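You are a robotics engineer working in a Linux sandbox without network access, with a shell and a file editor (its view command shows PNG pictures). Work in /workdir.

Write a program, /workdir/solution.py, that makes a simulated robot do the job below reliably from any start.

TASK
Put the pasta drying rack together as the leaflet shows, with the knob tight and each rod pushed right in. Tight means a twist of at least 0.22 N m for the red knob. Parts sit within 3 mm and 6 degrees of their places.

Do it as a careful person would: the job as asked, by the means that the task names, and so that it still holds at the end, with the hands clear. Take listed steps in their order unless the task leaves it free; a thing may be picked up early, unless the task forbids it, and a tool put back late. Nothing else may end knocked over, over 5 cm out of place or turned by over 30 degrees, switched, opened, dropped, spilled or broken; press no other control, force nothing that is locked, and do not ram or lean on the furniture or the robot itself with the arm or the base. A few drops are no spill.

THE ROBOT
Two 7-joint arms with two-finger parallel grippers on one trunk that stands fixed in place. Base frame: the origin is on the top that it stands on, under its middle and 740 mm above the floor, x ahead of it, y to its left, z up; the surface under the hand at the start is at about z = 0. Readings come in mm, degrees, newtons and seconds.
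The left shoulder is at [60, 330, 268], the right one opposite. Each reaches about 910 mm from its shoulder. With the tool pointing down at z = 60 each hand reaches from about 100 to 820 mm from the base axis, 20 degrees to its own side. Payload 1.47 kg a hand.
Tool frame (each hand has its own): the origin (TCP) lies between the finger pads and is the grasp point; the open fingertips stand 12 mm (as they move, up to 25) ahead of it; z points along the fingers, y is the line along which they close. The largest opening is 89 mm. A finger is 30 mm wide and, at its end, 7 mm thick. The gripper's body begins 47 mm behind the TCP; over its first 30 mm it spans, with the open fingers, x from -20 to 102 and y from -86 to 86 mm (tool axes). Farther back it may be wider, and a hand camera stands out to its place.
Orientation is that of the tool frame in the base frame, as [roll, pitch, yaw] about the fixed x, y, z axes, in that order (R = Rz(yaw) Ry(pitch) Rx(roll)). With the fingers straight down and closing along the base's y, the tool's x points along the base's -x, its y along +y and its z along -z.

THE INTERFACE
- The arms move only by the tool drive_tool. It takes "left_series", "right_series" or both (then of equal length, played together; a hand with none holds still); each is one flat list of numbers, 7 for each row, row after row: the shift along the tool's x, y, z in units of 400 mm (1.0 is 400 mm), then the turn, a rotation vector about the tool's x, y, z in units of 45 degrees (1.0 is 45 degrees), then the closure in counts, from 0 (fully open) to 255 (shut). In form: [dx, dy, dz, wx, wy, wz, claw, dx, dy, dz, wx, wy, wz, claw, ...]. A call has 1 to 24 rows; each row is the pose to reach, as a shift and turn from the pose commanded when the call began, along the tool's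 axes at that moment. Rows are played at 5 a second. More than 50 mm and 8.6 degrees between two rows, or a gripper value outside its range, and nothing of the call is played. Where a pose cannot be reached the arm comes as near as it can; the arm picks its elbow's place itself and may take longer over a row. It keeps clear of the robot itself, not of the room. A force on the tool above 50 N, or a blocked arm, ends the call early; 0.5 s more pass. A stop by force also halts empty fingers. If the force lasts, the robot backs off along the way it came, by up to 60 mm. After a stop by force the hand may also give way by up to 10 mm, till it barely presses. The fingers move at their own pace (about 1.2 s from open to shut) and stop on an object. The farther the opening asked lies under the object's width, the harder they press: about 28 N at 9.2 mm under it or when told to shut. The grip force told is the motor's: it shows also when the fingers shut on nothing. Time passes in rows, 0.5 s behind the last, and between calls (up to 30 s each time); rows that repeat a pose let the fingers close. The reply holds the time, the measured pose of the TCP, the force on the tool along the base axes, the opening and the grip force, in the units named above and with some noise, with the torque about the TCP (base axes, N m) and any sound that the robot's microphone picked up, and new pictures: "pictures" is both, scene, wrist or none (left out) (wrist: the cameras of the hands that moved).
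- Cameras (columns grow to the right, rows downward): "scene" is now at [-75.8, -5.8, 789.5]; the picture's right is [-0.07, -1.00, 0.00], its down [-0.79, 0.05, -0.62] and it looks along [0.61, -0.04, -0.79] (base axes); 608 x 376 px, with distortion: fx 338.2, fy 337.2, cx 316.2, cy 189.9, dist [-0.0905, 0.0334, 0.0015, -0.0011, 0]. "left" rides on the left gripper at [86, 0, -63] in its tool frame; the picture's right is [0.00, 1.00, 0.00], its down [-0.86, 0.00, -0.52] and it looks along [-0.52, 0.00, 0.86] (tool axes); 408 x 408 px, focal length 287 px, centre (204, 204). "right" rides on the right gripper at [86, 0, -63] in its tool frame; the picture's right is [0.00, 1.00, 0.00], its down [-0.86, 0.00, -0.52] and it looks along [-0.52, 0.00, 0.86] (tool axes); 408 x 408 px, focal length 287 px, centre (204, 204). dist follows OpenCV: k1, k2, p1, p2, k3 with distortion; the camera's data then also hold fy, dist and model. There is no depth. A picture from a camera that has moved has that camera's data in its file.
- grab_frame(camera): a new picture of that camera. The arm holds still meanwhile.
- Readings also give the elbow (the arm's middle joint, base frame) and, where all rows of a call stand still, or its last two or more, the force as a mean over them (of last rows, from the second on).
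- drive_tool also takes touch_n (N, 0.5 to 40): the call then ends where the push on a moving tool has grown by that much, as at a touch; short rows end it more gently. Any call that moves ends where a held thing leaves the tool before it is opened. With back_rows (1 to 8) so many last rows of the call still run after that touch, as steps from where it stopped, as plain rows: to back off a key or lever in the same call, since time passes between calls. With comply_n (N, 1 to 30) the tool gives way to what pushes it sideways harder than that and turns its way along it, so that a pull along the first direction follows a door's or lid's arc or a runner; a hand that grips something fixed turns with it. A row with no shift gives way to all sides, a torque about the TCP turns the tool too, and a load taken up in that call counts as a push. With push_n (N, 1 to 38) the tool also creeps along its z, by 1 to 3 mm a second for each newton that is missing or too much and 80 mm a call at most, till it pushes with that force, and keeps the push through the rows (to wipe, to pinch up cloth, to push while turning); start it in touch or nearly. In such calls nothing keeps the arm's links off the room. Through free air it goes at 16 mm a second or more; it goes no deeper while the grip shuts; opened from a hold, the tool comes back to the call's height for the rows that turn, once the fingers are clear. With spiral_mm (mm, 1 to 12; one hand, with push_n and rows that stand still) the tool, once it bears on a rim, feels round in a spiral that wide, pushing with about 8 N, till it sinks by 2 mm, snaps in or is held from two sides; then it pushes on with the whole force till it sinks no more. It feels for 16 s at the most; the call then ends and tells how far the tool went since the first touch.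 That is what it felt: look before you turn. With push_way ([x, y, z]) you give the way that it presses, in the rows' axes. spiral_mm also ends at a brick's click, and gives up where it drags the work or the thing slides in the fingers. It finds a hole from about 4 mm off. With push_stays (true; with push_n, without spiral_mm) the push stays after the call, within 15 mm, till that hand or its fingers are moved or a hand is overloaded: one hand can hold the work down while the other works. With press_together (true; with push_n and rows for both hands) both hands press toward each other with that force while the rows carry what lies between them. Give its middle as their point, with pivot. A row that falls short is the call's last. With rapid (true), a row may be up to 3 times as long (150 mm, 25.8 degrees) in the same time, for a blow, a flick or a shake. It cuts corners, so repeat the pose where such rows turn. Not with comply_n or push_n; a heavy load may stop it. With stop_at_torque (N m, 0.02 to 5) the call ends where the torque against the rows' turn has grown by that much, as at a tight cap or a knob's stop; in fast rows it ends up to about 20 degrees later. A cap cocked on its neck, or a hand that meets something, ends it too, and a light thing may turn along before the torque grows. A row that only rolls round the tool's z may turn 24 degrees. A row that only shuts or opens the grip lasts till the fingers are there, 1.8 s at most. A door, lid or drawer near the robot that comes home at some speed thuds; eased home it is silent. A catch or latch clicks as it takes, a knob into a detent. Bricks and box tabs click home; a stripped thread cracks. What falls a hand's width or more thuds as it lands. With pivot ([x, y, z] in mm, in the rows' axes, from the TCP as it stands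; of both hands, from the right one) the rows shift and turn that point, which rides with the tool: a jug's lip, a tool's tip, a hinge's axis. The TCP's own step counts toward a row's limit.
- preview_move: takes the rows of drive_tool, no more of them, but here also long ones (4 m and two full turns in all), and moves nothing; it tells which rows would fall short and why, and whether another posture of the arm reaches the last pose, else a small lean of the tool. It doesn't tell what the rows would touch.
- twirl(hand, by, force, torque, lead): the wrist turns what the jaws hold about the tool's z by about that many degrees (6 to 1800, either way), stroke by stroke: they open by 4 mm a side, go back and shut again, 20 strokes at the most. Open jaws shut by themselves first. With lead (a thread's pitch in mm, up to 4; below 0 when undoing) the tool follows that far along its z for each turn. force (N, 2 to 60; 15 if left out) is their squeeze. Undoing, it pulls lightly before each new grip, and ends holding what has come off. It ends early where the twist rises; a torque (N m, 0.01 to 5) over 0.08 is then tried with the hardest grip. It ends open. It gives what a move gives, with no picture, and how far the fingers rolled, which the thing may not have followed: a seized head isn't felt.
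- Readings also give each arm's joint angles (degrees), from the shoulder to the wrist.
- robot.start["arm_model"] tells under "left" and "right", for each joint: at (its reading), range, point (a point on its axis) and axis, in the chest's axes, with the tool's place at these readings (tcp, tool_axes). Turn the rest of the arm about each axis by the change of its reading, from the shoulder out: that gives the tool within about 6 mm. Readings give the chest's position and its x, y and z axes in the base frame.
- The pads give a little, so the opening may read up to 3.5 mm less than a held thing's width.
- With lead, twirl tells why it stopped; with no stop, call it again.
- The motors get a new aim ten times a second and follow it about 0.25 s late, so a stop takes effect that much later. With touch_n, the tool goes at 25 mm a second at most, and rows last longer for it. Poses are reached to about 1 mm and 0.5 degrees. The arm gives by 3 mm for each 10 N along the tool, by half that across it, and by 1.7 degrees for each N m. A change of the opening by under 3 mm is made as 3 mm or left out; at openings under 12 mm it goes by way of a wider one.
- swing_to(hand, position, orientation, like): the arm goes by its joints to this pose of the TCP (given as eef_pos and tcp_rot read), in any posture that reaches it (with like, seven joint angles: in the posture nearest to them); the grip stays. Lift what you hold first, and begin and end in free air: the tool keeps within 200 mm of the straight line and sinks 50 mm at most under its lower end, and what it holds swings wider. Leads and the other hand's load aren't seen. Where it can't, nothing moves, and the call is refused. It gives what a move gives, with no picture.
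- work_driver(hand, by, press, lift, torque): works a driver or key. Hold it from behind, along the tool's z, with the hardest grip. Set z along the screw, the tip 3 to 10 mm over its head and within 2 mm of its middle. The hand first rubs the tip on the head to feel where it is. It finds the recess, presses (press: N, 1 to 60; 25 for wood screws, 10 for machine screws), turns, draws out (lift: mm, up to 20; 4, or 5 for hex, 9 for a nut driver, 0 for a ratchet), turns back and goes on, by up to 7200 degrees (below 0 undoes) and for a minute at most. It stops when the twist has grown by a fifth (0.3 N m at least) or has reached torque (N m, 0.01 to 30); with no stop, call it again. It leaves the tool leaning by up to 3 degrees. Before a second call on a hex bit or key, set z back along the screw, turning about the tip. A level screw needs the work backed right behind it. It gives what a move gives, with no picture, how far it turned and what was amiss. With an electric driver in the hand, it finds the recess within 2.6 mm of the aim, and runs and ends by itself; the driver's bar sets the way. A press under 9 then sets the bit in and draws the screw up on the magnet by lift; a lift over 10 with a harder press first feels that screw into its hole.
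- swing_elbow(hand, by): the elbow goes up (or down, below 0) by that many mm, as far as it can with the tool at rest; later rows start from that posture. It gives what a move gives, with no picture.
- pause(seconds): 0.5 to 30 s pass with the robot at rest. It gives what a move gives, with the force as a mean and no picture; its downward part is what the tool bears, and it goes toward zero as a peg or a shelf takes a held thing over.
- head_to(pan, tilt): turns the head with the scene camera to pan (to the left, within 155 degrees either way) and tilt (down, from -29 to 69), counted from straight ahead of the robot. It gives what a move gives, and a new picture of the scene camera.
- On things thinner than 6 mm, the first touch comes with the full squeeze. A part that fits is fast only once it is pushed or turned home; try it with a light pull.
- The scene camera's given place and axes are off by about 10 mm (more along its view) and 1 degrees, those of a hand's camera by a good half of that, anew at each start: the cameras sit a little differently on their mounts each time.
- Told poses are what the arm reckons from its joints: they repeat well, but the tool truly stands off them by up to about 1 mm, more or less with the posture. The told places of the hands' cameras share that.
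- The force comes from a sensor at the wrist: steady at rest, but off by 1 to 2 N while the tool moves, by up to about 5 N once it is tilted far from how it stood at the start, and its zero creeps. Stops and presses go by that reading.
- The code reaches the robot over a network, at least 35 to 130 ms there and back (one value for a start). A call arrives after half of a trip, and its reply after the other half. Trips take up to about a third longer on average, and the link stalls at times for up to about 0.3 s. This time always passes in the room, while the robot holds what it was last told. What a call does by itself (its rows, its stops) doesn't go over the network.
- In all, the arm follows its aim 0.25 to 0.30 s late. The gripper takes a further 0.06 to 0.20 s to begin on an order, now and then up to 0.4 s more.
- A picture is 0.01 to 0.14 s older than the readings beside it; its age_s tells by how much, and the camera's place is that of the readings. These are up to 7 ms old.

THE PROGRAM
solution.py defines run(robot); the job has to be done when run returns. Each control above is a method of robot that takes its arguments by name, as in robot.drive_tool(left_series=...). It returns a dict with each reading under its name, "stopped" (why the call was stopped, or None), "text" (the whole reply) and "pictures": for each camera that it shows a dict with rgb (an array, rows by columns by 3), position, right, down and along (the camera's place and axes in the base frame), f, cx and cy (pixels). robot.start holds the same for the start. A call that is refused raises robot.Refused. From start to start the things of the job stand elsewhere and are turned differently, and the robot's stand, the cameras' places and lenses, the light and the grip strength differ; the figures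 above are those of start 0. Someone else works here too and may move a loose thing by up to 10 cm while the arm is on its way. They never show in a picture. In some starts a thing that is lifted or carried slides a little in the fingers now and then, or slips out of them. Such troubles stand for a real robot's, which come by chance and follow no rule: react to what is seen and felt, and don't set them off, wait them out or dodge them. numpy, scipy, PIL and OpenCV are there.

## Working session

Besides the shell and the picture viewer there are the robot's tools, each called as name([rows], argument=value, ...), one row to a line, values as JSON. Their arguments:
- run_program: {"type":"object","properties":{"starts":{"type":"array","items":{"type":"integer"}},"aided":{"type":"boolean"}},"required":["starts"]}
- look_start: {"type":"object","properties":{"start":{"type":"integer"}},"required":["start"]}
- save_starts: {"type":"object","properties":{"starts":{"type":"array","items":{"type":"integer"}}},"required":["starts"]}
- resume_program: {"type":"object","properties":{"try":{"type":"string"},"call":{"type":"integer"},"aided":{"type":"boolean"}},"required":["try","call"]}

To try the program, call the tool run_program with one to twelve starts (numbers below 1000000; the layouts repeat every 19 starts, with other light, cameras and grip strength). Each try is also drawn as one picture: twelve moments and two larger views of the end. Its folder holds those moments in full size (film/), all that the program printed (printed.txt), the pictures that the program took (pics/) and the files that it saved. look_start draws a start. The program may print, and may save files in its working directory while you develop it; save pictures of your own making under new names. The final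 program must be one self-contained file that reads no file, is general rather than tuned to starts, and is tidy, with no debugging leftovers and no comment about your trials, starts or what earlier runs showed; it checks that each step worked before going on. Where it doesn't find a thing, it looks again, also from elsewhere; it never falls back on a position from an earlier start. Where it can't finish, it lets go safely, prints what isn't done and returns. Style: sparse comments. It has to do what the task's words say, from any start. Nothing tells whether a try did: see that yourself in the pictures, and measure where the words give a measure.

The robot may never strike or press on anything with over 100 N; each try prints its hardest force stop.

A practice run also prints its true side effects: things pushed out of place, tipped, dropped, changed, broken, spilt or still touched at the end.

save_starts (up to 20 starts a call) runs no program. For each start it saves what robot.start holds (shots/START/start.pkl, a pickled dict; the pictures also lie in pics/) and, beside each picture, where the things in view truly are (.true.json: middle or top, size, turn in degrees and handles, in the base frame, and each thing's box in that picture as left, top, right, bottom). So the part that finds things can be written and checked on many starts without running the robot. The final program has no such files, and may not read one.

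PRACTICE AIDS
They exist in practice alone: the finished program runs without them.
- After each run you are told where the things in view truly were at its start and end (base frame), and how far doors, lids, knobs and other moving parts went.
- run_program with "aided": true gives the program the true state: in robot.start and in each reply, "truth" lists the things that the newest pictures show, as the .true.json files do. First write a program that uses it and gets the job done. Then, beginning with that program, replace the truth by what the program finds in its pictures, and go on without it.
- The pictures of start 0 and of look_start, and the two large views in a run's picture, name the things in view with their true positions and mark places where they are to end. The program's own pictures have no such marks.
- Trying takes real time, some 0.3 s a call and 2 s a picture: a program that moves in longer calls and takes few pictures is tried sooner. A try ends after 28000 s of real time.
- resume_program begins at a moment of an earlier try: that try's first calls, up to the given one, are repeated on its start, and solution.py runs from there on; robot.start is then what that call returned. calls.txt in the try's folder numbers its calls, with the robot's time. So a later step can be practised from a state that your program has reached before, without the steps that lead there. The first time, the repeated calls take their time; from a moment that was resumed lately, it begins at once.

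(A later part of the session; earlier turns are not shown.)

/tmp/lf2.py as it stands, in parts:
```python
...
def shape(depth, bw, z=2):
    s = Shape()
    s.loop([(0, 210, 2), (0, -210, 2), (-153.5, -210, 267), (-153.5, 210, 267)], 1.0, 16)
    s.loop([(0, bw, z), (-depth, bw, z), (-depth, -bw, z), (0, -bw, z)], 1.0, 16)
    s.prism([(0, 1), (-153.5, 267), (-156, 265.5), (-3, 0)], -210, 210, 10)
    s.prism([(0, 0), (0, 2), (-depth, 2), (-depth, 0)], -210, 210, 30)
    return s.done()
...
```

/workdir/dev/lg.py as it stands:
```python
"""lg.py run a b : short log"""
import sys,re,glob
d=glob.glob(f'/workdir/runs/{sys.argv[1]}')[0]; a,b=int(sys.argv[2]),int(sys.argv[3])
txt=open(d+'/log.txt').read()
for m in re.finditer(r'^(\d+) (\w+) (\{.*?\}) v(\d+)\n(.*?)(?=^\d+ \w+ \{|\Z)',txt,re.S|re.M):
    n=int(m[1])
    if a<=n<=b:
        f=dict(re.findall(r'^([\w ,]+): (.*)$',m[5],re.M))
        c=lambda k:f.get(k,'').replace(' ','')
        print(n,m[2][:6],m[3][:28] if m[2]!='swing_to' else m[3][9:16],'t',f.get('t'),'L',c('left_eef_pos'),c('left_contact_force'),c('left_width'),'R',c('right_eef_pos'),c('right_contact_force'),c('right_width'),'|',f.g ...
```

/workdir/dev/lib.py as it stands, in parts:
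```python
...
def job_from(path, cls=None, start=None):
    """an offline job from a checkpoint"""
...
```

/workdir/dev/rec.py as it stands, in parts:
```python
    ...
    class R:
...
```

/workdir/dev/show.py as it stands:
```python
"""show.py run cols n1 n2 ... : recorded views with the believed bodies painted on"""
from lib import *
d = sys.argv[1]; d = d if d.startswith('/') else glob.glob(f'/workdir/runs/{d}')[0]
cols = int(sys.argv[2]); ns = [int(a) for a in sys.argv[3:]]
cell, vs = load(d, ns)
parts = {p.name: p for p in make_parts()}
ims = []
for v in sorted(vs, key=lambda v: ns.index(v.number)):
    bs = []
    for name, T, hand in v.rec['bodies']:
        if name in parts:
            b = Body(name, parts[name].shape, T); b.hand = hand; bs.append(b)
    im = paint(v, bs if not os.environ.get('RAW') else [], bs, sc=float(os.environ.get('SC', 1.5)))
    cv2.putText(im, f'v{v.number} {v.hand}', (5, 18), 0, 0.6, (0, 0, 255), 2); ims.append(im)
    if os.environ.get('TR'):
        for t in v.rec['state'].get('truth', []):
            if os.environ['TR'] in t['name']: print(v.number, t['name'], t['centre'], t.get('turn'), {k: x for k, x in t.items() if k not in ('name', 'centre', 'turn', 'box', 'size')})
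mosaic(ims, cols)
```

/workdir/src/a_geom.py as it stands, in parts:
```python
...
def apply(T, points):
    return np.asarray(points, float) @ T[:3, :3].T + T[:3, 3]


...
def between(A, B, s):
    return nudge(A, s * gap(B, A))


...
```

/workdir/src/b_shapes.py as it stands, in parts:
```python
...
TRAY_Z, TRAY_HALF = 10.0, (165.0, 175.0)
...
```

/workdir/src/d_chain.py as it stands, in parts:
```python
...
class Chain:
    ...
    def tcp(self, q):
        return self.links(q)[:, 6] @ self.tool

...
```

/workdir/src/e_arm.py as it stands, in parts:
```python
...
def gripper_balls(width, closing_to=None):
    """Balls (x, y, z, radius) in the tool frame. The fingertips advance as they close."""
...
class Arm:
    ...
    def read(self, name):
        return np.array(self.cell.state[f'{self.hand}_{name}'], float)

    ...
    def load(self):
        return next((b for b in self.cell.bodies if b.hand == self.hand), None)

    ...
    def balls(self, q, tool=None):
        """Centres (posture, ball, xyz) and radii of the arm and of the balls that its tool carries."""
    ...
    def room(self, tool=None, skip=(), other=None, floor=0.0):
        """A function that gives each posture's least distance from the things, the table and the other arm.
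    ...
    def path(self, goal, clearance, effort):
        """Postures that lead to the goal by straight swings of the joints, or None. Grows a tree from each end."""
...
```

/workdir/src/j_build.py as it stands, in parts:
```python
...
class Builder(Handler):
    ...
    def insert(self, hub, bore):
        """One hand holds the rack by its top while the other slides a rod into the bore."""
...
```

```bash
cd /workdir && python3 dev/lg.py 035_start20 570 600; cd dev; TR=rod SC=1.5 python3 show.py 035_start20 3 170 171 172 174 175 177 | grep -v ", 27.0\]" | cut -c1-150
```

```text
570 grab_f {'camera': 'right'} t None L    R    |  
571 drive_ {} t 1179.5 L [345.5,37.5,242.7] [0.0,0.5,-0.4] 9.5 R [480.6,27.3,272.4] [-0.4,-0.3,-0.6] 34.0 |  
572 grab_f {'camera': 'left'} t None L    R    |  
573 grab_f {'camera': 'right'} t None L    R    |  
574 drive_ {} t 1183.2 L [350.0,37.7,243.9] [-0.2,-0.1,-0.2] 9.5 R [480.6,27.3,272.4] [-0.4,-0.2,-0.6] 34.0 |  
575 drive_ {} t 1184.2 L [349.3,38.0,242.4] [0.0,0.3,-0.4] 9.5 R [480.6,27.3,272.4] [-0.3,-0.1,-0.7] 34.0 |  
576 drive_ {'touch_n': 6} t 1187.0 L [364.5,37.9,242.1] [-0.2,0.5,-0.1] 9.5 R [480.6,27.3,272.4] [-0.2,-0.7,-0.4] 34.0 |  
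577 drive_ {'touch_n': 4} t 1189.7 L [374.8,37.9,242.2] [-1.1,0.3,-0.5] 9.5 R [481.4,26.8,272.5] [0.0,-0.5,-0.3] 34.0 |  
578 drive_ {} t 1191.1 L [374.8,37.9,242.2] [-0.3,0.0,-0.4] 23.2 R [481.4,26.7,272.5] [-0.6,-0.2,-0.5] 34.0 |  
579 drive_ {'touch_n': 8} t 1193.7 L [374.0,63.1,285.8] [0.2,0.3,0.0] 23.2 R [481.4,26.7,272.5] [-0.7,0.0,0.1] 34.0 |  
580 grab_f {'camera': 'left'} t None L    R    |  
581 grab_f {'camera': 'right'} t None L    R    |  
582 drive_ {} t 1196.1 L [373.8,63.0,285.4] [0.2,0.4,0.1] 23.2 R [481.4,26.7,272.4] [-0.4,0.0,-0.6] 48.0 |  
583 drive_ {'touch_n': 8} t 1198.9 L [373.8,62.9,285.4] [-0.1,0.4,-0.1] 23.2 R [487.6,6.3,318.3] [-0.3,0.0,-0.5] 48.0 |  
584 drive_ {} t 1200.9 L [373.8,63.0,285.4] [0.1,0.2,0.0] 26.5 R [487.4,6.5,317.9] [-0.5,0.0,-0.5] 48.0 |  
585 swing_ 'left', t 1202.1 L [373.8,63.9,366.2] [0.0,-0.4,0.0] 26.5 R [487.4,6.5,317.9] [-0.5,0.0,-0.4] 48.0 |  
586 swing_ 'left', t 1204.4 L [394.2,285.9,109.0] [-0.1,0.4,0.2] 26.5 R [487.4,6.5,317.9] [-0.5,0.0,-0.5] 48.0 |  thud
587 grab_f {'camera': 'left'} t None L    R    |  
588 drive_ {} t 1205.5 L [395.0,286.5,88.5] [0.4,-0.2,0.3] 26.5 R [487.4,6.5,318.0] [-0.4,-0.3,-0.4] 48.0 |  
589 drive_ {'touch_n': 5} t 1208.0 L [394.3,286.9,43.6] [0.5,-0.2,0.3] 26.5 R [487.4,6.4,317.9] [-0.3,0.2,-0.5] 48.0 |  
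590 drive_ {} t 1209.6 L [394.3,286.9,43.3] [0.0,0.0,0.0] 9.5 R [487.4,6.5,317.9] [-0.5,-0.1,-0.5] 48.0 |  
591 drive_ {} t 1211.2 L [393.9,286.9,83.3] [-0.2,-0.4,0.2] 9.5 R [487.4,6.5,317.9] [-0.4,-0.1,-0.3] 48.0 |  
592 grab_f {'camera': 'left'} t None L    R    |  
593 drive_ {} t 1216.2 L [393.9,286.9,83.1] [-0.2,-0.3,0.2] 9.5 R [487.2,6.7,357.4] [-0.2,0.1,-0.3] 48.0 |  
594 swing_ 'right' t 1218.8 L [394.0,286.9,83.1] [-0.3,0.0,0.3] 9.5 R [400.3,-420.3,398.0] [-0.4,0.1,-0.6] 48.0 |  
595 swing_ 'left', t 1220.9 L [394.3,287.0,244.0] [-0.1,0.3,0.4] 9.5 R [400.8,-419.7,398.3] [0.0,0.0,-0.4] 48.0 |  
596 swing_ 'left', t 1223.5 L [640.2,43.7,321.5] [0.0,0.1,-0.1] 9.5 R [400.7,-419.9,398.3] [-0.1,0.1,-0.3] 48.0 |  
597 swing_ 'left', t 1224.5 L [639.7,43.4,242.5] [0.5,-0.2,0.2] 9.5 R [400.7,-419.9,398.3] [-0.2,-0.2,-0.3] 48.0 |  
598 drive_ {} t 1226.2 L [640.1,43.5,241.6] [0.0,0.6,0.0] 9.5 R [400.7,-419.9,398.2] [-0.2,0.1,-0.4] 88.5 |  
599 swing_ 'right' t 1232.0 L [640.2,44.0,241.6] [0.2,0.3,-0.4] 9.5 R [532.9,-41.8,276.4] [-0.2,-0.3,-0.3] 88.5 |  
600 grab_f {'camera': 'left'} t None L    R    |  
170 drying rod [542.0, 98.0, 171.0] None {'yaw': -53.0, 'tilt': 88, 'foot_top_z': [162.0, 180.0]}
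170 drying rod [420.0, -34.0, 172.0] None {'yaw': -39.0, 'tilt': 88, 'foot_top_z': [162.0, 181.0]}
170 drying rod [415.0, 96.0, 171.0] None {'yaw': -132.0, 'tilt': 88, 'foot_top_z': [161.0, 181.0]}
170 drying rod [545.0, -28.0, 171.0] None {'yaw': -133.0, 'tilt': 92, 'foot_top_z': [162.0, 181.0]}
170 drying rod [472.0, 133.0, 222.0] None {'yaw': -157.0, 'tilt': 85, 'foot_top_z': [209.0, 234.0]}
170 drying rod [478.0, -56.0, 225.0] None {'yaw': 0.0, 'tilt': 92, 'foot_top_z': [215.0, 235.0]}
170 drying rod [361.0, 30.0, 228.0] None {'yaw': -89.0, 'tilt': 90, 'foot_top_z': [222.0, 235.0]}
171 drying rod [542.0, 98.0, 171.0] None {'yaw': -53.0, 'tilt': 88, 'foot_top_z': [162.0, 180.0]}
171 drying rod [420.0, -34.0, 172.0] None {'yaw': -39.0, 'tilt': 88, 'foot_top_z': [162.0, 181.0]}
171 drying rod [415.0, 96.0, 171.0] None {'yaw': -132.0, 'tilt': 88, 'foot_top_z': [161.0, 181.0]}
171 drying rod [545.0, -28.0, 171.0] None {'yaw': -133.0, 'tilt': 92, 'foot_top_z': [162.0, 181.0]}
171 drying rod [472.0, 133.0, 222.0] None {'yaw': -157.0, 'tilt': 85, 'foot_top_z': [209.0, 234.0]}
171 drying rod [478.0, -56.0, 225.0] None {'yaw': 0.0, 'tilt': 92, 'foot_top_z': [215.0, 235.0]}
171 drying rod [361.0, 30.0, 228.0] None {'yaw': -89.0, 'tilt': 90, 'foot_top_z': [222.0, 235.0]}
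172 drying rod [542.0, 98.0, 171.0] None {'yaw': -53.0, 'tilt': 88, 'foot_top_z': [162.0, 181.0]}
172 drying rod [421.0, -34.0, 172.0] None {'yaw': -38.0, 'tilt': 88, 'foot_top_z': [162.0, 182.0]}
172 drying rod [415.0, 95.0, 172.0] None {'yaw': -132.0, 'tilt': 88, 'foot_top_z': [162.0, 182.0]}
172 drying rod [546.0, -28.0, 171.0] None {'yaw': -133.0, 'tilt': 92, 'foot_top_z': [162.0, 180.0]}
172 drying rod [473.0, 133.0, 222.0] None {'yaw': -157.0, 'tilt': 85, 'foot_top_z': [210.0, 234.0]}
172 drying rod [479.0, -57.0, 225.0] None {'yaw': 1.0, 'tilt': 92, 'foot_top_z': [215.0, 235.0]}
172 drying rod [391.0, 29.0, 225.0] None {'yaw': -79.0, 'tilt': 92, 'foot_top_z': [217.0, 234.0]}
174 drying rod [546.0, 82.0, 174.0] None {'yaw': -51.0, 'tilt': 89, 'foot_top_z': [166.0, 181.0]}
174 drying rod [417.0, -44.0, 170.0] None {'yaw': -42.0, 'tilt': 87, 'foot_top_z': [159.0, 182.0]}
174 drying rod [415.0, 79.0, 173.0] None {'yaw': -130.0, 'tilt': 89, 'foot_top_z': [165.0, 182.0]}
174 drying rod [547.0, -42.0, 170.0] None {'yaw': -133.0, 'tilt': 93, 'foot_top_z': [160.0, 181.0]}
174 drying rod [481.0, -72.0, 223.0] None {'yaw': 3.0, 'tilt': 94, 'foot_top_z': [211.0, 235.0]}
174 drying rod [391.0, 14.0, 226.0] None {'yaw': -77.0, 'tilt': 92, 'foot_top_z': [216.0, 235.0]}
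175 drying rod [546.0, 86.0, 171.0] None {'yaw': -55.0, 'tilt': 88, 'foot_top_z': [162.0, 181.0]}
175 drying rod [417.0, -40.0, 172.0] None {'yaw': -44.0, 'tilt': 88, 'foot_top_z': [162.0, 181.0]}
175 drying rod [415.0, 83.0, 171.0] None {'yaw': -129.0, 'tilt': 88, 'foot_top_z': [161.0, 182.0]}
175 drying rod [547.0, -37.0, 172.0] None {'yaw': -133.0, 'tilt': 92, 'foot_top_z': [163.0, 181.0]}
175 drying rod [436.0, 155.0, 13.0] None {'yaw': 5.0, 'tilt': 97, 'foot_top_z': [-2.0, 29.0]}
175 drying rod [481.0, -66.0, 225.0] None {'yaw': 2.0, 'tilt': 92, 'foot_top_z': [216.0, 235.0]}
175 drying rod [391.0, 19.0, 225.0] None {'yaw': -78.0, 'tilt': 92, 'foot_top_z': [216.0, 234.0]}
175 drying rod [393.0, 303.0, 67.0] None {'yaw': 2.0, 'tilt': 90, 'foot_top_z': [61.0, 73.0]}
177 drying rod [546.0, 86.0, 171.0] None {'yaw': -55.0, 'tilt': 88, 'foot_top_z': [162.0, 181.0]}
177 drying rod [417.0, -40.0, 172.0] None {'yaw': -44.0, 'tilt': 88, 'foot_top_z': [162.0, 181.0]}
177 drying rod [415.0, 83.0, 171.0] None {'yaw': -129.0, 'tilt': 88, 'foot_top_z': [161.0, 182.0]}
177 drying rod [547.0, -37.0, 172.0] None {'yaw': -133.0, 'tilt': 92, 'foot_top_z': [163.0, 181.0]}
177 drying rod [436.0, 155.0, 13.0] None {'yaw': 5.0, 'tilt': 97, 'foot_top_z': [-2.0, 29.0]}
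177 drying rod [481.0, -66.0, 225.0] None {'yaw': 2.0, 'tilt': 92, 'foot_top_z': [216.0, 235.0]}
177 drying rod [391.0, 19.0, 225.0] None {'yaw': -78.0, 'tilt': 92, 'foot_top_z': [216.0, 234.0]}
177 drying rod [624.0, 35.0, 228.0] None {'yaw': -91.0, 'tilt': 89, 'foot_top_z': [221.0, 235.0]}
```

View /tmp/s.png

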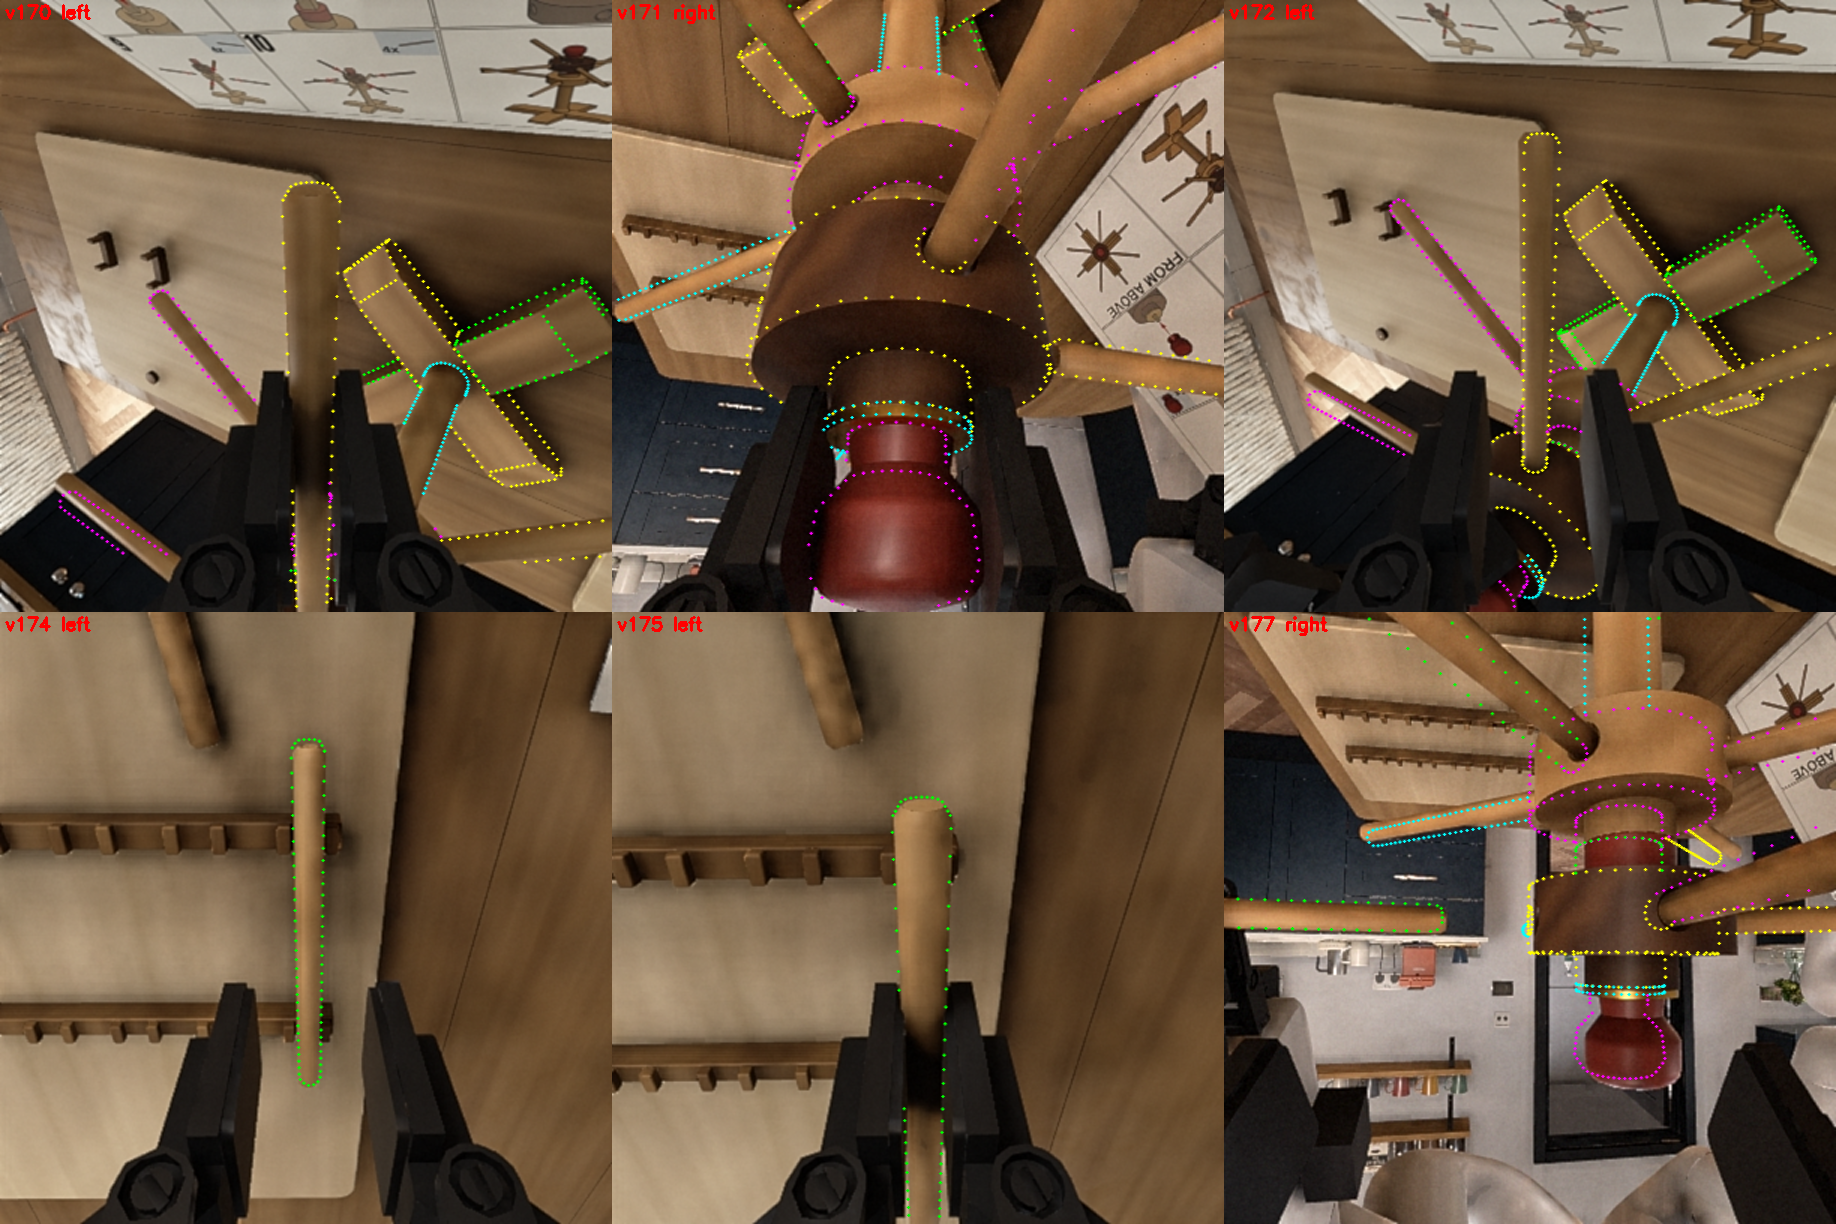

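```bash
cd /workdir && grep -n "" runs/035_start20/notes.txt | sed -n '/== 14 /,/== 16 /p' | cut -c1-230; cat > dev/rodtrace.py <<'E'
"""how far each mounted rod truly stands from the axis, view by view"""
import pickle,glob,sys,numpy as np
d=glob.glob('/workdir/runs/'+sys.argv[1])[0]; last=None; axis=None
for f in sorted(glob.glob(d+'/v*.pkl')):
    r=pickle.load(open(f,'rb')); T=r['state'].get('truth',[])
    hubs={t['name']:t for t in T if 'hub' in t['name']}
    out=[]
    for t in T:
        if t['name']=='drying rod' and t['centre'][2]>150:
            h=hubs.get('pale hub' if t['centre'][2]<200 else 'dark hub')
            if h:
                v=np.subtract(t['centre'],h['centre'])[:2]
                if np.linalg.norm(v)<112: out.append((t['centre'][2]>200,round(np.degrees(np.arctan2(v[1],v[0]))/45)*45,round(np.linalg.norm(v)),t['tilt']))
    s=' '.join(f"{'U' if a else 'L'}{b}:{c}" for a,b,c,e in sorted(out))
    p=hubs.get('dark hub')
    if s and s!=last: print(f[-7:-4],r['state']['t'],p and (p['centre'],p['tilt'],p['yaw']),s); last=s
E
python3 dev/rodtrace.py 035_start20
```

```text
183:[461 v141] == 14 putting in rod 5 t=971 real=2213 cpu=198 rss=255
184:[465 v142] take rod 5: left cost 1.4 w10 tilt 0 seen 0.88 [ 1.67  0.21 -0.02 -0.19 -0.02 -0.23]
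185:[470 v143]  width 9.5 in hand 0.69 0.62 [ 0.25  0.2   0.77 -0.21  0.81  0.01]
186:[473 v143]  watch (180, 60, 70, 0) blur 0.27
187:[475 v145]  width 9.5 in hand 0.67 0.62 [-0.68 -0.23  0.99  0.2  -1.41  0.06]
188:[475 v145]    0.65/389: notc 0.76 arch 0.82 post 0.00 pale 0.66 dark 0.63 coll 0.29 wash 0.77 knob 0.42 rod  0.69 [-2.32 -0.31 -0.43  0.08 -0.44  2.76] [-0.08  0.23 -0.4  -0.2   0.04 -0.04]
189:[479 v145]  team [-0.01 -0.01 -1.  ] aide [-0.51  0.49 -0.7 ] -44
190:[480 v146]    0.65/565: notc 0.00 arch 0.00 post 0.00 pale 0.77 dark 0.66 coll 0.52 wash 0.73 knob 0.49 [-0.68  0.41 -0.19 -0.28  0.02 -0.66]
191:[484 v146]  hold None 33.5 [-0.1  0.  -0.3]
192:[486 v148]  width 9.5 in hand 0.71 0.66 [ 0.14 -0.25  0.16  0.23 -0.04  0.01]
193:[486 v148]    0.67/646: notc 0.78 arch 0.84 post 0.00 pale 0.74 dark 0.62 coll 0.59 wash 0.72 knob 0.46 rod  0.72 [ 0.73  0.42 -0.02  0.05  0.04 -0.21] [-0.1   0.18 -0.59 -0.19  0.1  -0.02]
194:[489 v150]  width 9.5 in hand 0.71 0.65 [ 0.43 -0.24  0.39  0.26 -0.09 -0.01]
195:[489 v150]    0.66/657: notc 0.77 arch 0.79 post 0.00 pale 0.75 dark 0.64 coll 0.60 wash 0.74 knob 0.40 rod  0.72 [ 0.88 -0.25  0.08  0.1   0.03  2.2 ] [ 0.1   0.19 -0.69 -0.12  0.01  0.02]
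196:[494 v150]  in True [-0.42 -0.71  9.59] [ 1.3  0.2 -0.1]
197:[498 v152]    0.65/563: notc 0.77 arch 0.70 post 0.61 pale 0.80 dark 0.58 coll 0.56 wash 0.62 knob 0.44 rod  0.62 [-0.14 -0.99  0.46  0.17  0.03  0.81] [ 0.71  0.54  0.16 -1.68 -0.12  0.96]
198:[500 v152]  sits [ 3.08 -6.2  11.52  2.11  4.07  0.07]
199:[500 v152] == 15 putting in rod 6 t=1038 real=2373 cpu=215 rss=255
200:[504 v153] take rod 6: left cost 4.6 w10 tilt 0 seen 0.80 [ 0.89  3.1  -0.33  0.82  0.04 -0.41]
201:[509 v154]  width 9.5 in hand 0.62 0.55 [ 0.68  0.16  0.96 -0.16  0.39 -0.15]
202:[516 v154]  watch (180, 240, 12, 0) blur 0.21
203:[518 v156]  width 9.5 in hand 0.77 0.74 [-0.02  0.04 -1.23 -0.09 -1.04  0.06]
204:[518 v156]    0.61/302: notc 0.80 arch 0.60 post 0.75 pale 0.00 dark 0.31 coll 0.00 wash 0.25 knob 0.46 rod  0.76 [-0.52  0.27 -0.34 -0.18 -0.13 -1.93] [ 0.09 -0.11  0.4   0.09  0.    0.01]
205:[521 v156]  team [ 0.86  0.12 -0.5 ] aide [-0.54  0.46 -0.7 ] -41
206:[522 v157]    0.72/430: notc 0.83 arch 0.67 post 0.00 pale 0.81 dark 0.78 coll 0.49 wash 0.69 knob 0.58 [-0.7   0.39 -0.28 -0.09 -0.13  0.09]
207:[526 v157]  hold None 33.5 [-0.2  0.  -0.5]
208:[528 v159]  width 9.5 in hand 0.78 0.73 [-0.08  0.1  -0.41 -0.09 -0.   -0.04]
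209:[528 v159]    0.67/595: notc 0.80 arch 0.59 post 0.73 pale 0.78 dark 0.70 coll 0.53 wash 0.59 knob 0.51 rod  0.76 [ 0.16 -0.2   0.25 -0.01  0.05 -1.09] [-0.06 -0.04  0.89  0.04  0.1  -0.04]
210:[531 v161]  width 9.5 in hand 0.73 0.73 [ 0.05  0.03 -1.01 -0.05 -0.08  0.08]
211:[531 v161]    0.68/574: notc 0.87 arch 0.57 post 0.74 pale 0.79 dark 0.70 coll 0.53 wash 0.63 knob 0.53 rod  0.74 [-0.13 -0.13  0.09 -0.   -0.05 -0.05] [ 0.07 -0.01  0.59  0.07  0.17  0.01]
212:[534 v161]  in True [-1.05 -0.68 -0.47] [ 1.7 -0.5 -0.8]
213:[538 v163]    0.67/533: notc 0.83 arch 0.61 post 0.78 pale 0.77 dark 0.66 coll 0.56 wash 0.46 knob 0.41 rod  0.41 [-0.71  1.4   0.26 -0.08 -0.14 -1.57] [-1.2   0.76  0.02 -1.17 -0.09  0.51]
214:[540 v163]  sits [ 2.55  1.53  0.25 -2.56  1.04 -0.07]
215:[540 v163] == 16 putting in rod 7 t=1118 real=2548 cpu=239 rss=255
104 761.0 ([479.0, 33.0, 234.0], 0, 135.0) L45:90
117 831.7 ([480.0, 33.0, 234.0], 0, 135.0) L-135:90 L45:90
128 896.6 ([481.0, 32.0, 234.0], 0, 135.0) L-135:90 L45:89 L135:89
139 965.9 ([480.0, 33.0, 234.0], 0, 135.0) L-135:89 L-45:90 L45:90 L135:90
148 1019.2 ([480.0, 33.0, 234.0], 0, 135.0) L-135:90 L-45:90 L45:90 L135:90
150 1033.4 ([480.0, 31.0, 234.0], 1, 135.0) L-135:89 L-45:91 L45:90 L135:89 U90:100
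152 1044.0 ([480.0, 33.0, 234.0], 0, 135.0) L-135:90 L-45:90 L45:89 L135:90 U90:100
157 1096.5 ([480.0, 33.0, 234.0], 0, 135.0) L-135:89 L-45:90 L45:90 L135:91 U90:100
161 1113.5 ([479.0, 34.0, 234.0], 0, 135.0) L-135:89 L-45:90 L45:90 L135:89 U-90:90 U90:100
163 1125.4 ([480.0, 33.0, 234.0], 0, 135.0) L-135:91 L-45:91 L45:89 L135:90 U-90:89 U90:100
168 1175.9 ([479.0, 33.0, 234.0], 0, 135.0) L-135:90 L-45:91 L45:90 L135:89 U-90:89 U90:100
172 1193.7 ([480.0, 33.0, 234.0], 0, 136.0) L-135:89 L-45:90 L45:90 L135:90 U-180:89 U-90:90 U90:100
174 1204.4 ([481.0, 17.0, 234.0], 2, 136.0) L-135:90 L-45:90 L45:91 L135:89 U-180:90 U-90:89
175 1211.2 ([481.0, 23.0, 234.0], 0, 136.0) L-135:90 L-45:89 L45:91 L135:89 U-180:90 U-90:89
187 1301.4 ([481.0, 24.0, 234.0], 0, 136.0) L-135:90 L-45:89 L45:90 L135:91 U-180:90 U-90:90
191 1320.5 ([480.0, 24.0, 234.0], 0, 136.0) L-135:90 L-45:91 L45:91 L135:89 U-180:90 U-90:90 U0:90
193 1330.7 ([481.0, 24.0, 234.0], 0, 136.0) L-135:90 L-45:89 L45:91 L135:90 U-180:90 U-90:90 U0:89
204 1397.8 ([481.0, 24.0, 234.0], 0, 136.0) L-135:90 L-45:89 L45:91 L135:91 U-180:90 U-90:90 U0:89
208 1414.7 ([481.0, 24.0, 234.0], 0, 136.0) L-135:90 L-45:90 L45:91 L135:90 U-90:90 U0:93 U90:90 U180:91
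210 1421.6 ([481.0, 23.0, 234.0], 0, 136.0) L-135:90 L-45:90 L45:92 L135:90 U-90:90 U0:93 U90:90 U180:91
212 1463.6 ([481.0, 23.0, 234.0], 0, 136.0) L-135:89 L-45:90 L45:91 L135:89 U-90:90 U0:93 U90:90 U180:91
214 1502.4 ([481.0, 23.0, 234.0], 0, 136.0) L-135:89 L-45:90 L45:90 L135:89 U-90:90 U0:90 U90:90 U180:90
```

```bash
cd /workdir/dev && cat > t_sw.py <<'E'
from lib import *
import re
def states(d):
    txt=open(d+'/log.txt').read(); out={}
    for m in re.finditer(r'^(\d+) (\w+) (\{.*?\}) v(\d+)\n(.*?)(?=^\d+ \w+ \{|\Z)',txt,re.S|re.M):
        f=dict(re.findall(r'^([\w ,]+): (.*)$',m[5],re.M)); s={}
        for k,v in f.items():
            try: s[k]=eval(v)
            except Exception: s[k]=v
        out[int(m[1])]=(m[2],eval(m[3]),s)
    return out
if __name__=='__main__':
    d='/workdir/runs/035_start20'
    S=states(d); job=job_from(d+'/cp_17.pkl'); job.state.update(S[585][2]); arm=job.arms['left']
    a,b=np.array(S[585][2]['left_joint angles']),np.array(S[586][2]['left_joint angles'])
    print(a,b,S[586][1]); print(S[586][2])
    q=np.linspace(a,b,25); room=arm.room(floor=TRAY_Z)
    print(room(q))
    print(arm.chain.tcp(q)[:,:3,3])
    for r in job.filled.values(): print(r.name, apply(r.T,[(0,0,-75),(0,0,75)]).ravel())
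E
python3 t_sw.py
```

```text
[  71.5  -33.8  -33.7  128.4    5.    60.3 -140.4] [ 29.8 -15.5 -23.2 153.6  -8.9  40.9 -73.2] {'hand': 'left', 'position': [394.66778194960216, 285.65259039724424, 108.67266289963777], 'orientation': [179.9640376320422, -0.16823704564311276, -87.26348925242563], 'like': [30.476489312513564, -15.23111272461064, -23.750346087770083, 153.2988386632365, -9.005745500526103, 41.05109062663877, -72.96597597347254]}
{'t': 1204.4, 'left_eef_pos': [394.2, 285.9, 109.0], 'left_tcp_rot': [-179.8, -0.3, -87.3], 'left_contact_force': [-0.1, 0.4, 0.2], 'left_ft_torque': [-0.04, 0.01, 0.01], 'left_width': 26.5, 'left_finger_force': 0.2, 'left_joint angles': [29.8, -15.5, -23.2, 153.6, -8.9, 40.9, -73.2], 'left_elbow': [43.1, 364.0, 563.1], 'right_eef_pos': [487.4, 6.5, 317.9], 'right_tcp_rot': [179.8, 25.0, -73.7], 'right_contact_force': [-0.5, 0.0, -0.5], 'right_ft_torque': [0.06, -0.05, -0.04], 'right_width': 48.0, 'right_finger_force': 0.1, 'right_joint angles': [33.3, 7.2, -5.2, 97.6, 26.5, 71.8, 94.2], 'right_elbow': [137.1, -285.0, 552.1], 'chest position': [-0.0, 0.0, 268.1], 'chest axes': [[1.0, 0.0, 0.0], [0.0, 1.0, 0.0], [0.0, 0.0, 1.0]], 'head pan, tilt': [0.0, 57.0], 'heard': 'thud'}
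[50.   50.   50.   50.   50.   50.   50.   50.   50.   50.   50.   50.   50.   50.   50.   50.   50.   50.   50.   49.86 45.29 43.12 43.7  46.79 50.  ]
[[373.81  63.79 366.64]
 [379.51  70.24 355.32]
 [384.94  77.11 344.  ]
 [390.08  84.37 332.66]
 [394.89  92.01 321.32]
 [399.36 100.02 309.99]
 [403.45 108.36 298.68]
 [407.15 117.03 287.4 ]
 [410.42 125.99 276.16]
 [413.26 135.22 264.97]
 [415.64 144.7  253.83]
 [417.54 154.39 242.76]
 [418.95 164.28 231.76]
 [419.85 174.32 220.85]
 [420.22 184.5  210.03]
 [420.07 194.77 199.31]
 [419.37 205.11 188.7 ]
 [418.13 215.48 178.2 ]
 [416.33 225.85 167.84]
 [413.97 236.19 157.61]
 [411.05 246.47 147.52]
 [407.57 256.65 137.59]
 [403.54 266.69 127.82]
 [398.95 276.57 118.22]
 [393.81 286.25 108.79]]
rod 1 [490.45  33.71 174.5  596.8  139.37 169.39]
rod 2 [469.19  11.53 174.53 362.19 -93.47 169.29]
rod 3 [469.68  33.95 173.62 357.2  133.08 168.77]
rod 4 [488.82  14.17 174.15 597.2  -89.49 170.98]
rod 6 [ 479.      8.81  227.5   490.24 -140.75  224.93]
rod 7 [465.36  22.91 228.57 315.8   13.23 222.4 ]
rod 8 [495.62  22.87 228.5  645.48  25.51 222.64]
```

```bash
cd /workdir/dev && sed -i 's/cp_17.pkl/cp_16.pkl/' t_sw.py && python3 t_sw.py | grep -v "^ \[\|^{\|^\[\[" ; python3 - <<'E'
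import sys; sys.path.insert(0,'/workdir/dev')
from t_sw import *
d='/workdir/runs/035_start20'
S=states(d); job=job_from(d+'/cp_16.pkl'); job.state.update(S[585][2]); arm=job.arms['left']
a,b=np.array(S[585][2]['left_joint angles']),np.array(S[586][2]['left_joint angles'])
q=np.linspace(a,b,25); C,R=arm.balls(q)
r5=job.parts['rod 5']; P=apply(r5.T,r5.shape.skin)
for k in range(25):
    D=cdist(C[k],P).min(1)-R; j=D.argmin(); print(k,round(D[j],1),j,len(R),C[k,j],R[j])
# straight line instead
TA,TB=arm.chain.tcp(np.array([a,b])); G=gripper_balls(26.5)
print([round((cdist(apply(between(TA,TB,s),G[:,:3]),P).min(1)-G[:,3]).min()) for s in np.linspace(0,1,25)])
E
```

```text
[  71.5  -33.8  -33.7  128.4    5.    60.3 -140.4] [ 29.8 -15.5 -23.2 153.6  -8.9  40.9 -73.2] {'hand': 'left', 'position': [394.66778194960216, 285.65259039724424, 108.67266289963777], 'orientation': [179.9640376320422, -0.16823704564311276, -87.26348925242563], 'like': [30.476489312513564, -15.23111272461064, -23.750346087770083, 153.2988386632365, -9.005745500526103, 41.05109062663877, -72.96597597347254]}
[50.   50.   50.   50.   50.   50.   50.   50.   50.   48.39 42.5  39.16 36.58 35.03 30.88 27.34 26.66 28.9  27.12 29.75 36.93 32.92 31.34 32.92 36.89]
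rod 1 [489.72  44.8  174.1  595.7  150.8  168.55]
rod 2 [469.5   23.39 174.25 369.8  -88.63 170.55]
rod 3 [468.74  44.97 175.19 360.7  148.83 168.79]
rod 4 [491.22  23.59 174.6  597.04 -82.68 171.78]
rod 5 [483.4   59.67 230.56 490.77 209.05 219.07]
rod 6 [ 477.65   19.62  227.35  482.51 -130.29  225.51]
0 138.7 35 71 [384.55  68.38 340.46] 4.5
1 127.6 35 71 [389.37  76.1  329.06] 4.5
2 117.1 35 71 [393.86  84.16 317.68] 4.5
3 107.2 35 71 [397.97  92.54 306.34] 4.5
4 97.5 48 71 [411.58  72.33 308.85] 4.5
5 85.9 48 71 [417.04  81.71 296.8 ] 4.5
6 74.9 48 71 [422.02  91.51 284.8 ] 4.5
7 64.8 48 71 [426.5  101.68 272.87] 4.5
8 55.8 48 71 [430.46 112.2  260.99] 4.5
9 48.4 48 71 [433.87 123.04 249.2 ] 4.5
10 42.5 48 71 [436.7  134.16 237.5 ] 4.5
11 39.2 48 71 [438.95 145.52 225.9 ] 4.5
12 36.6 56 71 [439.31 156.06 231.56] 8.0
13 35.0 56 71 [440.69 167.44 220.18] 8.0
14 30.9 60 71 [440.24 174.79 241.29] 17.0
15 27.3 60 71 [441.17 185.89 230.1 ] 17.0
16 26.7 60 71 [441.48 197.13 219.02] 17.0
17 28.9 60 71 [441.17 208.49 208.08] 17.0
18 27.1 62 71 [443.15 222.23 238.53] 22.0
19 29.7 62 71 [442.03 233.27 227.85] 22.0
20 36.9 62 71 [440.27 244.34 217.32] 22.0
21 46.9 62 71 [437.88 255.4  206.94] 22.0
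22 53.8 66 71 [414.59 269.25 236.13] 42.0
23 61.1 66 71 [411.35 278.35 226.4 ] 42.0
24 69.9 66 71 [407.59 287.36 216.82] 42.0
[139, 132, 125, 119, 113, 105, 98, 91, 86, 81, 77, 74, 73, 71, 67, 63, 60, 59, 57, 55, 57, 61, 65, 66, 70]
```

```bash
cd /workdir/dev && cat dry.py; python3 lg.py 035_start19 330 360 | cut -c1-200; grep -n "" ../runs/035_start19/notes.txt | sed -n '/== 11 /,/== 12 /p' | cut -c1-200 | head -30
```

```text
"""kinematic dry run with stubbed vision: dry.py layouts..."""
from lib import *
import lib, inspect as _i, traceback
VERB = os.environ.get("V"); lib._pk = pickle
class Dry:
    class Refused(Exception): pass
    def __init__(s, job): s.job = job; s.n = 0; s.swing = 0
    def setq(s, arm, q):
        T = arm.chain.tcp(q)[0]; st = s.job.state
        st[f'{arm.hand}_joint angles'] = list(q); st[f'{arm.hand}_eef_pos'] = T[:3, 3]; st[f'{arm.hand}_tcp_rot'] = Rotation.from_matrix(T[:3, :3]).as_euler('xyz', degrees=True)
    def swing_to(s, hand, position, orientation, like):
        s.n += 1; arm = s.job.arms[hand]; s.swing += np.abs(arm.q - like).max(); s.setq(arm, np.array(like)); return {'stopped': None}
    def drive_tool(s, touch_n=None, **k):
        s.n += 1; fr = {f.function: f.frame.f_locals for f in _i.stack(0)}; stopped = None
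        for hand, arm in s.job.arms.items():
            if f'{hand}_series' not in k: continue
            rows = np.reshape(k[f'{hand}_series'], (-1, 7)); T0, q = arm.T, arm.q
            assert len(rows) <= 24
            d = np.diff(np.r_[np.zeros((1, 7)), rows], axis=0); assert np.linalg.norm(d[:, :3], axis=1).max() * 400 <= 50 and np.linalg.norm(d[:, 3:6], axis=1).max() * 45 <= 8.6
            if touch_n and 'slide_both' in fr: rows = rows[:int(len(rows) * 0.45)]; stopped = 'touch'
            elif touch_n == 4 and 'insert' in fr and 'take_hold' not in fr and 'take' not in fr: rows = rows[:int(len(rows) * 0.55)]; stopped = 'touch'
            elif touch_n == 3 and 'put_down' in fr: rows = rows[:int(len(rows) * 0.67)]; stopped = 'touch'
            for r in rows:
                q, ok = arm.chain.solve(T0 @ nudge(np.eye(4), np.r_[r[:3] * 400, r[3:6] * 45]), q); q = q[0]
                if not ok[0]: print('   short in', list(fr)[3:8]); break
            s.setq(arm, q); w = OPEN * (1 - rows[-1, 6] / 255)
            if rows[-1, 6] == 255:
                w = fr['take']['grasp'].width if 'take' in fr and 'goal' in fr['take'] else fr['take_hold']['hold'].width if 'hold' in fr.get('take_hold', {}) else 0 if 'press_home' in fr else arm.width
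            s.job.state[f'{hand}_width'] = w
        return {'stopped': stopped}
    def twirl(s, **k): return {'stopped': 'rose to the torque'}
lib.locate = lambda *a, **k: 0.8
lib.fit = lambda views, doubts, *a, **k: {b: Support(0.8, 50) for b in doubts}
lib.support = lambda *a: Support(0.8, 50)
Cell.look = lambda self, hand: None
KEEP = ('take', ' watch', 'site') if not os.environ.get('ALL') else ('',)
lib.note = lambda *a: print('  ', *a) if VERB and a[0].startswith(KEEP) else None
def begin(job, name):
    if VERB: print('==', name, job.robot.n, f'{time.process_time():.0f}')
    job.now = name
    if not job.dither:
        lib._calls[0] = job.robot.n; os.makedirs(f'/tmp/dry/start{job.layout}', exist_ok=True); os.chdir(f'/tmp/dry/start{job.layout}'); lib.checkpoint(job, f'{len(job.done):02d}')
def mishap_note(job):
    e = sys.exc_info()[1]; print('   MISHAP', job.now, repr(e), ' < '.join(f.name for f in traceback.extract_tb(e.__traceback__)[::-1]), flush=True)
lib.begin, lib.mishap_note = begin, mishap_note
Builder.find_again = lambda self, part: self.add(part)
def dry(i, step=1):
    job = job_from(f'/workdir/dev/cache/start{i}/cp_01.pkl' if step == 1 else f'/tmp/dry/start{i}/cp_{step:02d}.pkl'); job.robot = Dry(job); job.layout = i
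    for a in job.arms.values(): job.robot.setq(a, a.q)
    return job
if __name__ == '__main__':
  for arg in sys.argv[1:]:
    job = dry(*map(int, arg.split(':'))); i = job.layout; t0 = time.process_time()
    try: job.build()
    except Failed as e: print('   FAILED', e)
    job.clear_away()
    print(i, 'left', len(job.pending()), 'calls', job.robot.n, 'swing', int(job.robot.swing), f'cpu {time.process_time() - t0:.0f} rss {__import__("resource").getrusage(0).ru_maxrss >> 10}', 'site', job.rack[0].T[:2, 3], f'{heading(job.rack[0].T[:3, 0]):.0f}', flush=True)
330 drive_ {} t 711.3 L [609.2,321.9,90.4] [1.0,0.0,-0.9] 26.4 R [515.5,-0.6,308.4] [-0.7,0.2,-0.2] 47.2 |  
331 drive_ {'touch_n': 5} t 713.9 L [610.0,335.8,46.2] [0.8,-0.3,-0.8] 26.4 R [515.6,-0.5,308.5] [-0.7,0.1,-0.2] 47.2 |  
332 drive_ {} t 715.5 L [610.2,335.6,47.0] [2.4,0.0,-0.7] 10.0 R [515.5,-0.5,308.4] [-0.7,0.3,-0.2] 47.2 |  
333 drive_ {} t 717.1 L [609.9,336.1,87.2] [0.9,-0.4,-1.5] 10.0 R [515.6,-0.5,308.4] [-0.7,0.2,-0.1] 47.2 |  
334 grab_f {'camera': 'left'} t None L    R    |  
335 swing_ 'left', t 726.7 L [439.3,190.6,89.9] [2.1,-0.7,-0.9] 10.0 R [515.5,-0.5,308.5] [-0.6,0.2,-0.1] 47.2 |  
338 swing_ 'right' t 729.0 L [439.6,190.6,89.8] [2.0,-0.8,-0.9] 10.0 R [490.4,-122.7,310.5] [-0.3,0.1,0.1] 47.2 |  
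339 grab_f {'camera': 'right'} t None L    R    |  
340 swing_ 'right' t 730.9 L [439.9,190.7,90.2] [2.2,-0.8,-0.9] 10.0 R [567.4,-96.6,310.6] [-0.6,0.1,0.0] 47.2 |  
341 grab_f {'camera': 'right'} t None L    R    |  
345 swing_ 'right' t 743.4 L [439.6,190.6,90.0] [2.2,-0.6,-1.0] 10.0 R [423.2,-112.5,310.2] [-0.5,0.2,0.5] 47.2 |  
346 grab_f {'camera': 'right'} t None L    R    |  
347 swing_ 'right' t 745.2 L [440.0,190.6,90.1] [2.2,-0.8,-0.9] 9.6 R [518.6,-118.5,310.1] [-0.6,0.1,0.1] 47.2 |  
348 grab_f {'camera': 'right'} t None L    R    |  
352 swing_ 'right' t 762.0 L [439.7,190.7,90.1] [2.1,-0.8,-1.0] 9.6 R [407.4,-49.5,346.0] [-0.1,0.1,-0.1] 47.2 |  
353 grab_f {'camera': 'right'} t None L    R    |  
354 swing_ 'right' t 764.1 L [439.8,190.6,90.1] [2.0,-0.6,-0.9] 9.6 R [449.1,-120.3,310.6] [-0.5,0.4,0.1] 47.2 |  
355 grab_f {'camera': 'right'} t None L    R    |  
357 swing_ 'left', t 775.5 L [345.6,225.0,129.1] [1.9,-0.8,-0.8] 9.6 R [449.0,-120.1,310.5] [-0.5,0.1,0.2] 47.2 |  
358 swing_ 'left', t 777.4 L [352.6,-66.6,343.6] [2.4,-2.7,0.2] 9.6 R [449.1,-120.5,310.6] [-0.5,0.3,0.2] 47.2 |  
359 swing_ 'left', t 779.0 L [364.5,-63.1,184.8] [2.2,-2.8,0.5] 9.6 R [449.1,-120.4,310.6] [-0.3,0.1,0.1] 47.2 |  
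360 drive_ {} t 780.9 L [364.3,-63.4,184.8] [2.4,-2.5,0.6] 9.6 R [449.1,-120.4,310.5] [-0.4,0.3,0.2] 88.8 |  
123:[325 v95] == 11 putting in rod 2 t=705 real=1654 cpu=126 rss=254
124:[329 v96] take rod 2: left cost 3.4 w10 tilt 20 seen 0.87 [-1.12 -0.07 -0.13  0.11 -0.01  0.15]
125:[334 v97]  width 10.0 in hand 0.68 0.64 [-0.11  0.38  0.12 -0.25  0.28 -0.4 ]
126:[336 v97] REFUSED swing_to it found no way there; nothing moved
127:[337 v97] REFUSED swing_to it found no way there; nothing moved
128:[337 v97] MISHAP Failed('the left arm finds no way') | None | follow < team_up < insert < fit_rod < build
129:[337 v97] == 11 putting in rod 2 t=727 real=1691 cpu=134 rss=254
130:[341 v99]    0.77/1068: notc 0.85 arch 0.78 post 0.72 pale 0.79 dark 0.79 coll 0.76 wash 0.76 knob 0.63 [ 0.81  0.45 -0.23 -0.17 -0.12 -0.04]
131:[342 v99] REFUSED swing_to it found no way there; nothing moved
132:[343 v99] REFUSED swing_to it found no way there; nothing moved
133:[344 v99] REFUSED swing_to it found no way there; nothing moved
134:[344 v99] MISHAP Failed('the left arm finds no way') | None | follow < team_up < insert < fit_rod < build
135:[344 v99] == 11 putting in rod 2 t=731 real=1723 cpu=145 rss=254
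136:[348 v101]    0.77/1094: notc 0.86 arch 0.78 post 0.66 pale 0.73 dark 0.85 coll 0.69 wash 0.80 knob 0.63 [ 0.05 -0.29  0.24  0.02  0.08  0.19]
137:[349 v101] REFUSED swing_to it found no way there; nothing moved
138:[350 v101] REFUSED swing_to it found no way there; nothing moved
139:[351 v101] REFUSED swing_to it found no way there; nothing moved
140:[351 v101] MISHAP Failed('the left arm finds no way') | None | follow < team_up < insert < fit_rod < build
141:[351 v101] == 11 putting in rod 2 t=745 real=1766 cpu=160 rss=254
142:[355 v103]    0.77/1020: notc 0.89 arch 0.77 post 0.69 pale 0.73 dark 0.85 coll 0.58 wash 0.77 knob 0.61 [ 0.15  0.27 -0.53  0.01 -0.03 -0.4 ]
143:[356 v103] REFUSED swing_to it found no way there; nothing moved
144:[361 v103]  watch (180, 100, 12, 180) blur 0.26
145:[363 v105]  width 9.6 in hand 0.70 0.65 [-0.63 -0.26  1.36  0.18 -0.38  0.3 ]
146:[363 v105]    0.68/304: notc 0.80 arch 0.80 post 0.15 pale 0.63 dark 0.75 coll 0.00 wash 0.63 knob 0.36 rod  0.73 [-0.45  0.03  0.18  0.09  0.03  1.36] [ 0.29 -0.24 -0.63  0.23  0.01  0.07]
147:[366 v105]  team [ 0.36 -0.81 -0.46] aide [-0.5   0.5  -0.71] -44
148:[367 v106]    0.68/552: notc 0.80 arch 0.71 post 0.51 pale 0.75 dark 0.75 coll 0.51 wash 0.77 knob 0.44 [ 0.29 -0.52 -0.   -0.06 -0.03  0.9 ]
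149:[369 v106]  hold None 33.1 [-0.1  0.6 -0.1]
150:[371 v108]  width 9.6 in hand 0.76 0.71 [-0.17  0.07  0.61 -0.06  0.05 -0.02]
151:[371 v108]    0.68/620: notc 0.80 arch 0.79 post 0.35 pale 0.74 dark 0.70 coll 0.58 wash 0.75 knob 0.47 rod  0.77 [-0.55  0.1   0.06  0.19 -0.01 -1.12] [ 0.11 -0.1  -0.53  0.12 -0.01  0.  ]
152:[374 v110]  width 9.6 in hand 0.81 0.75 [ 0.14 -0.04  0.01  0.03  0.23  0.03]
```

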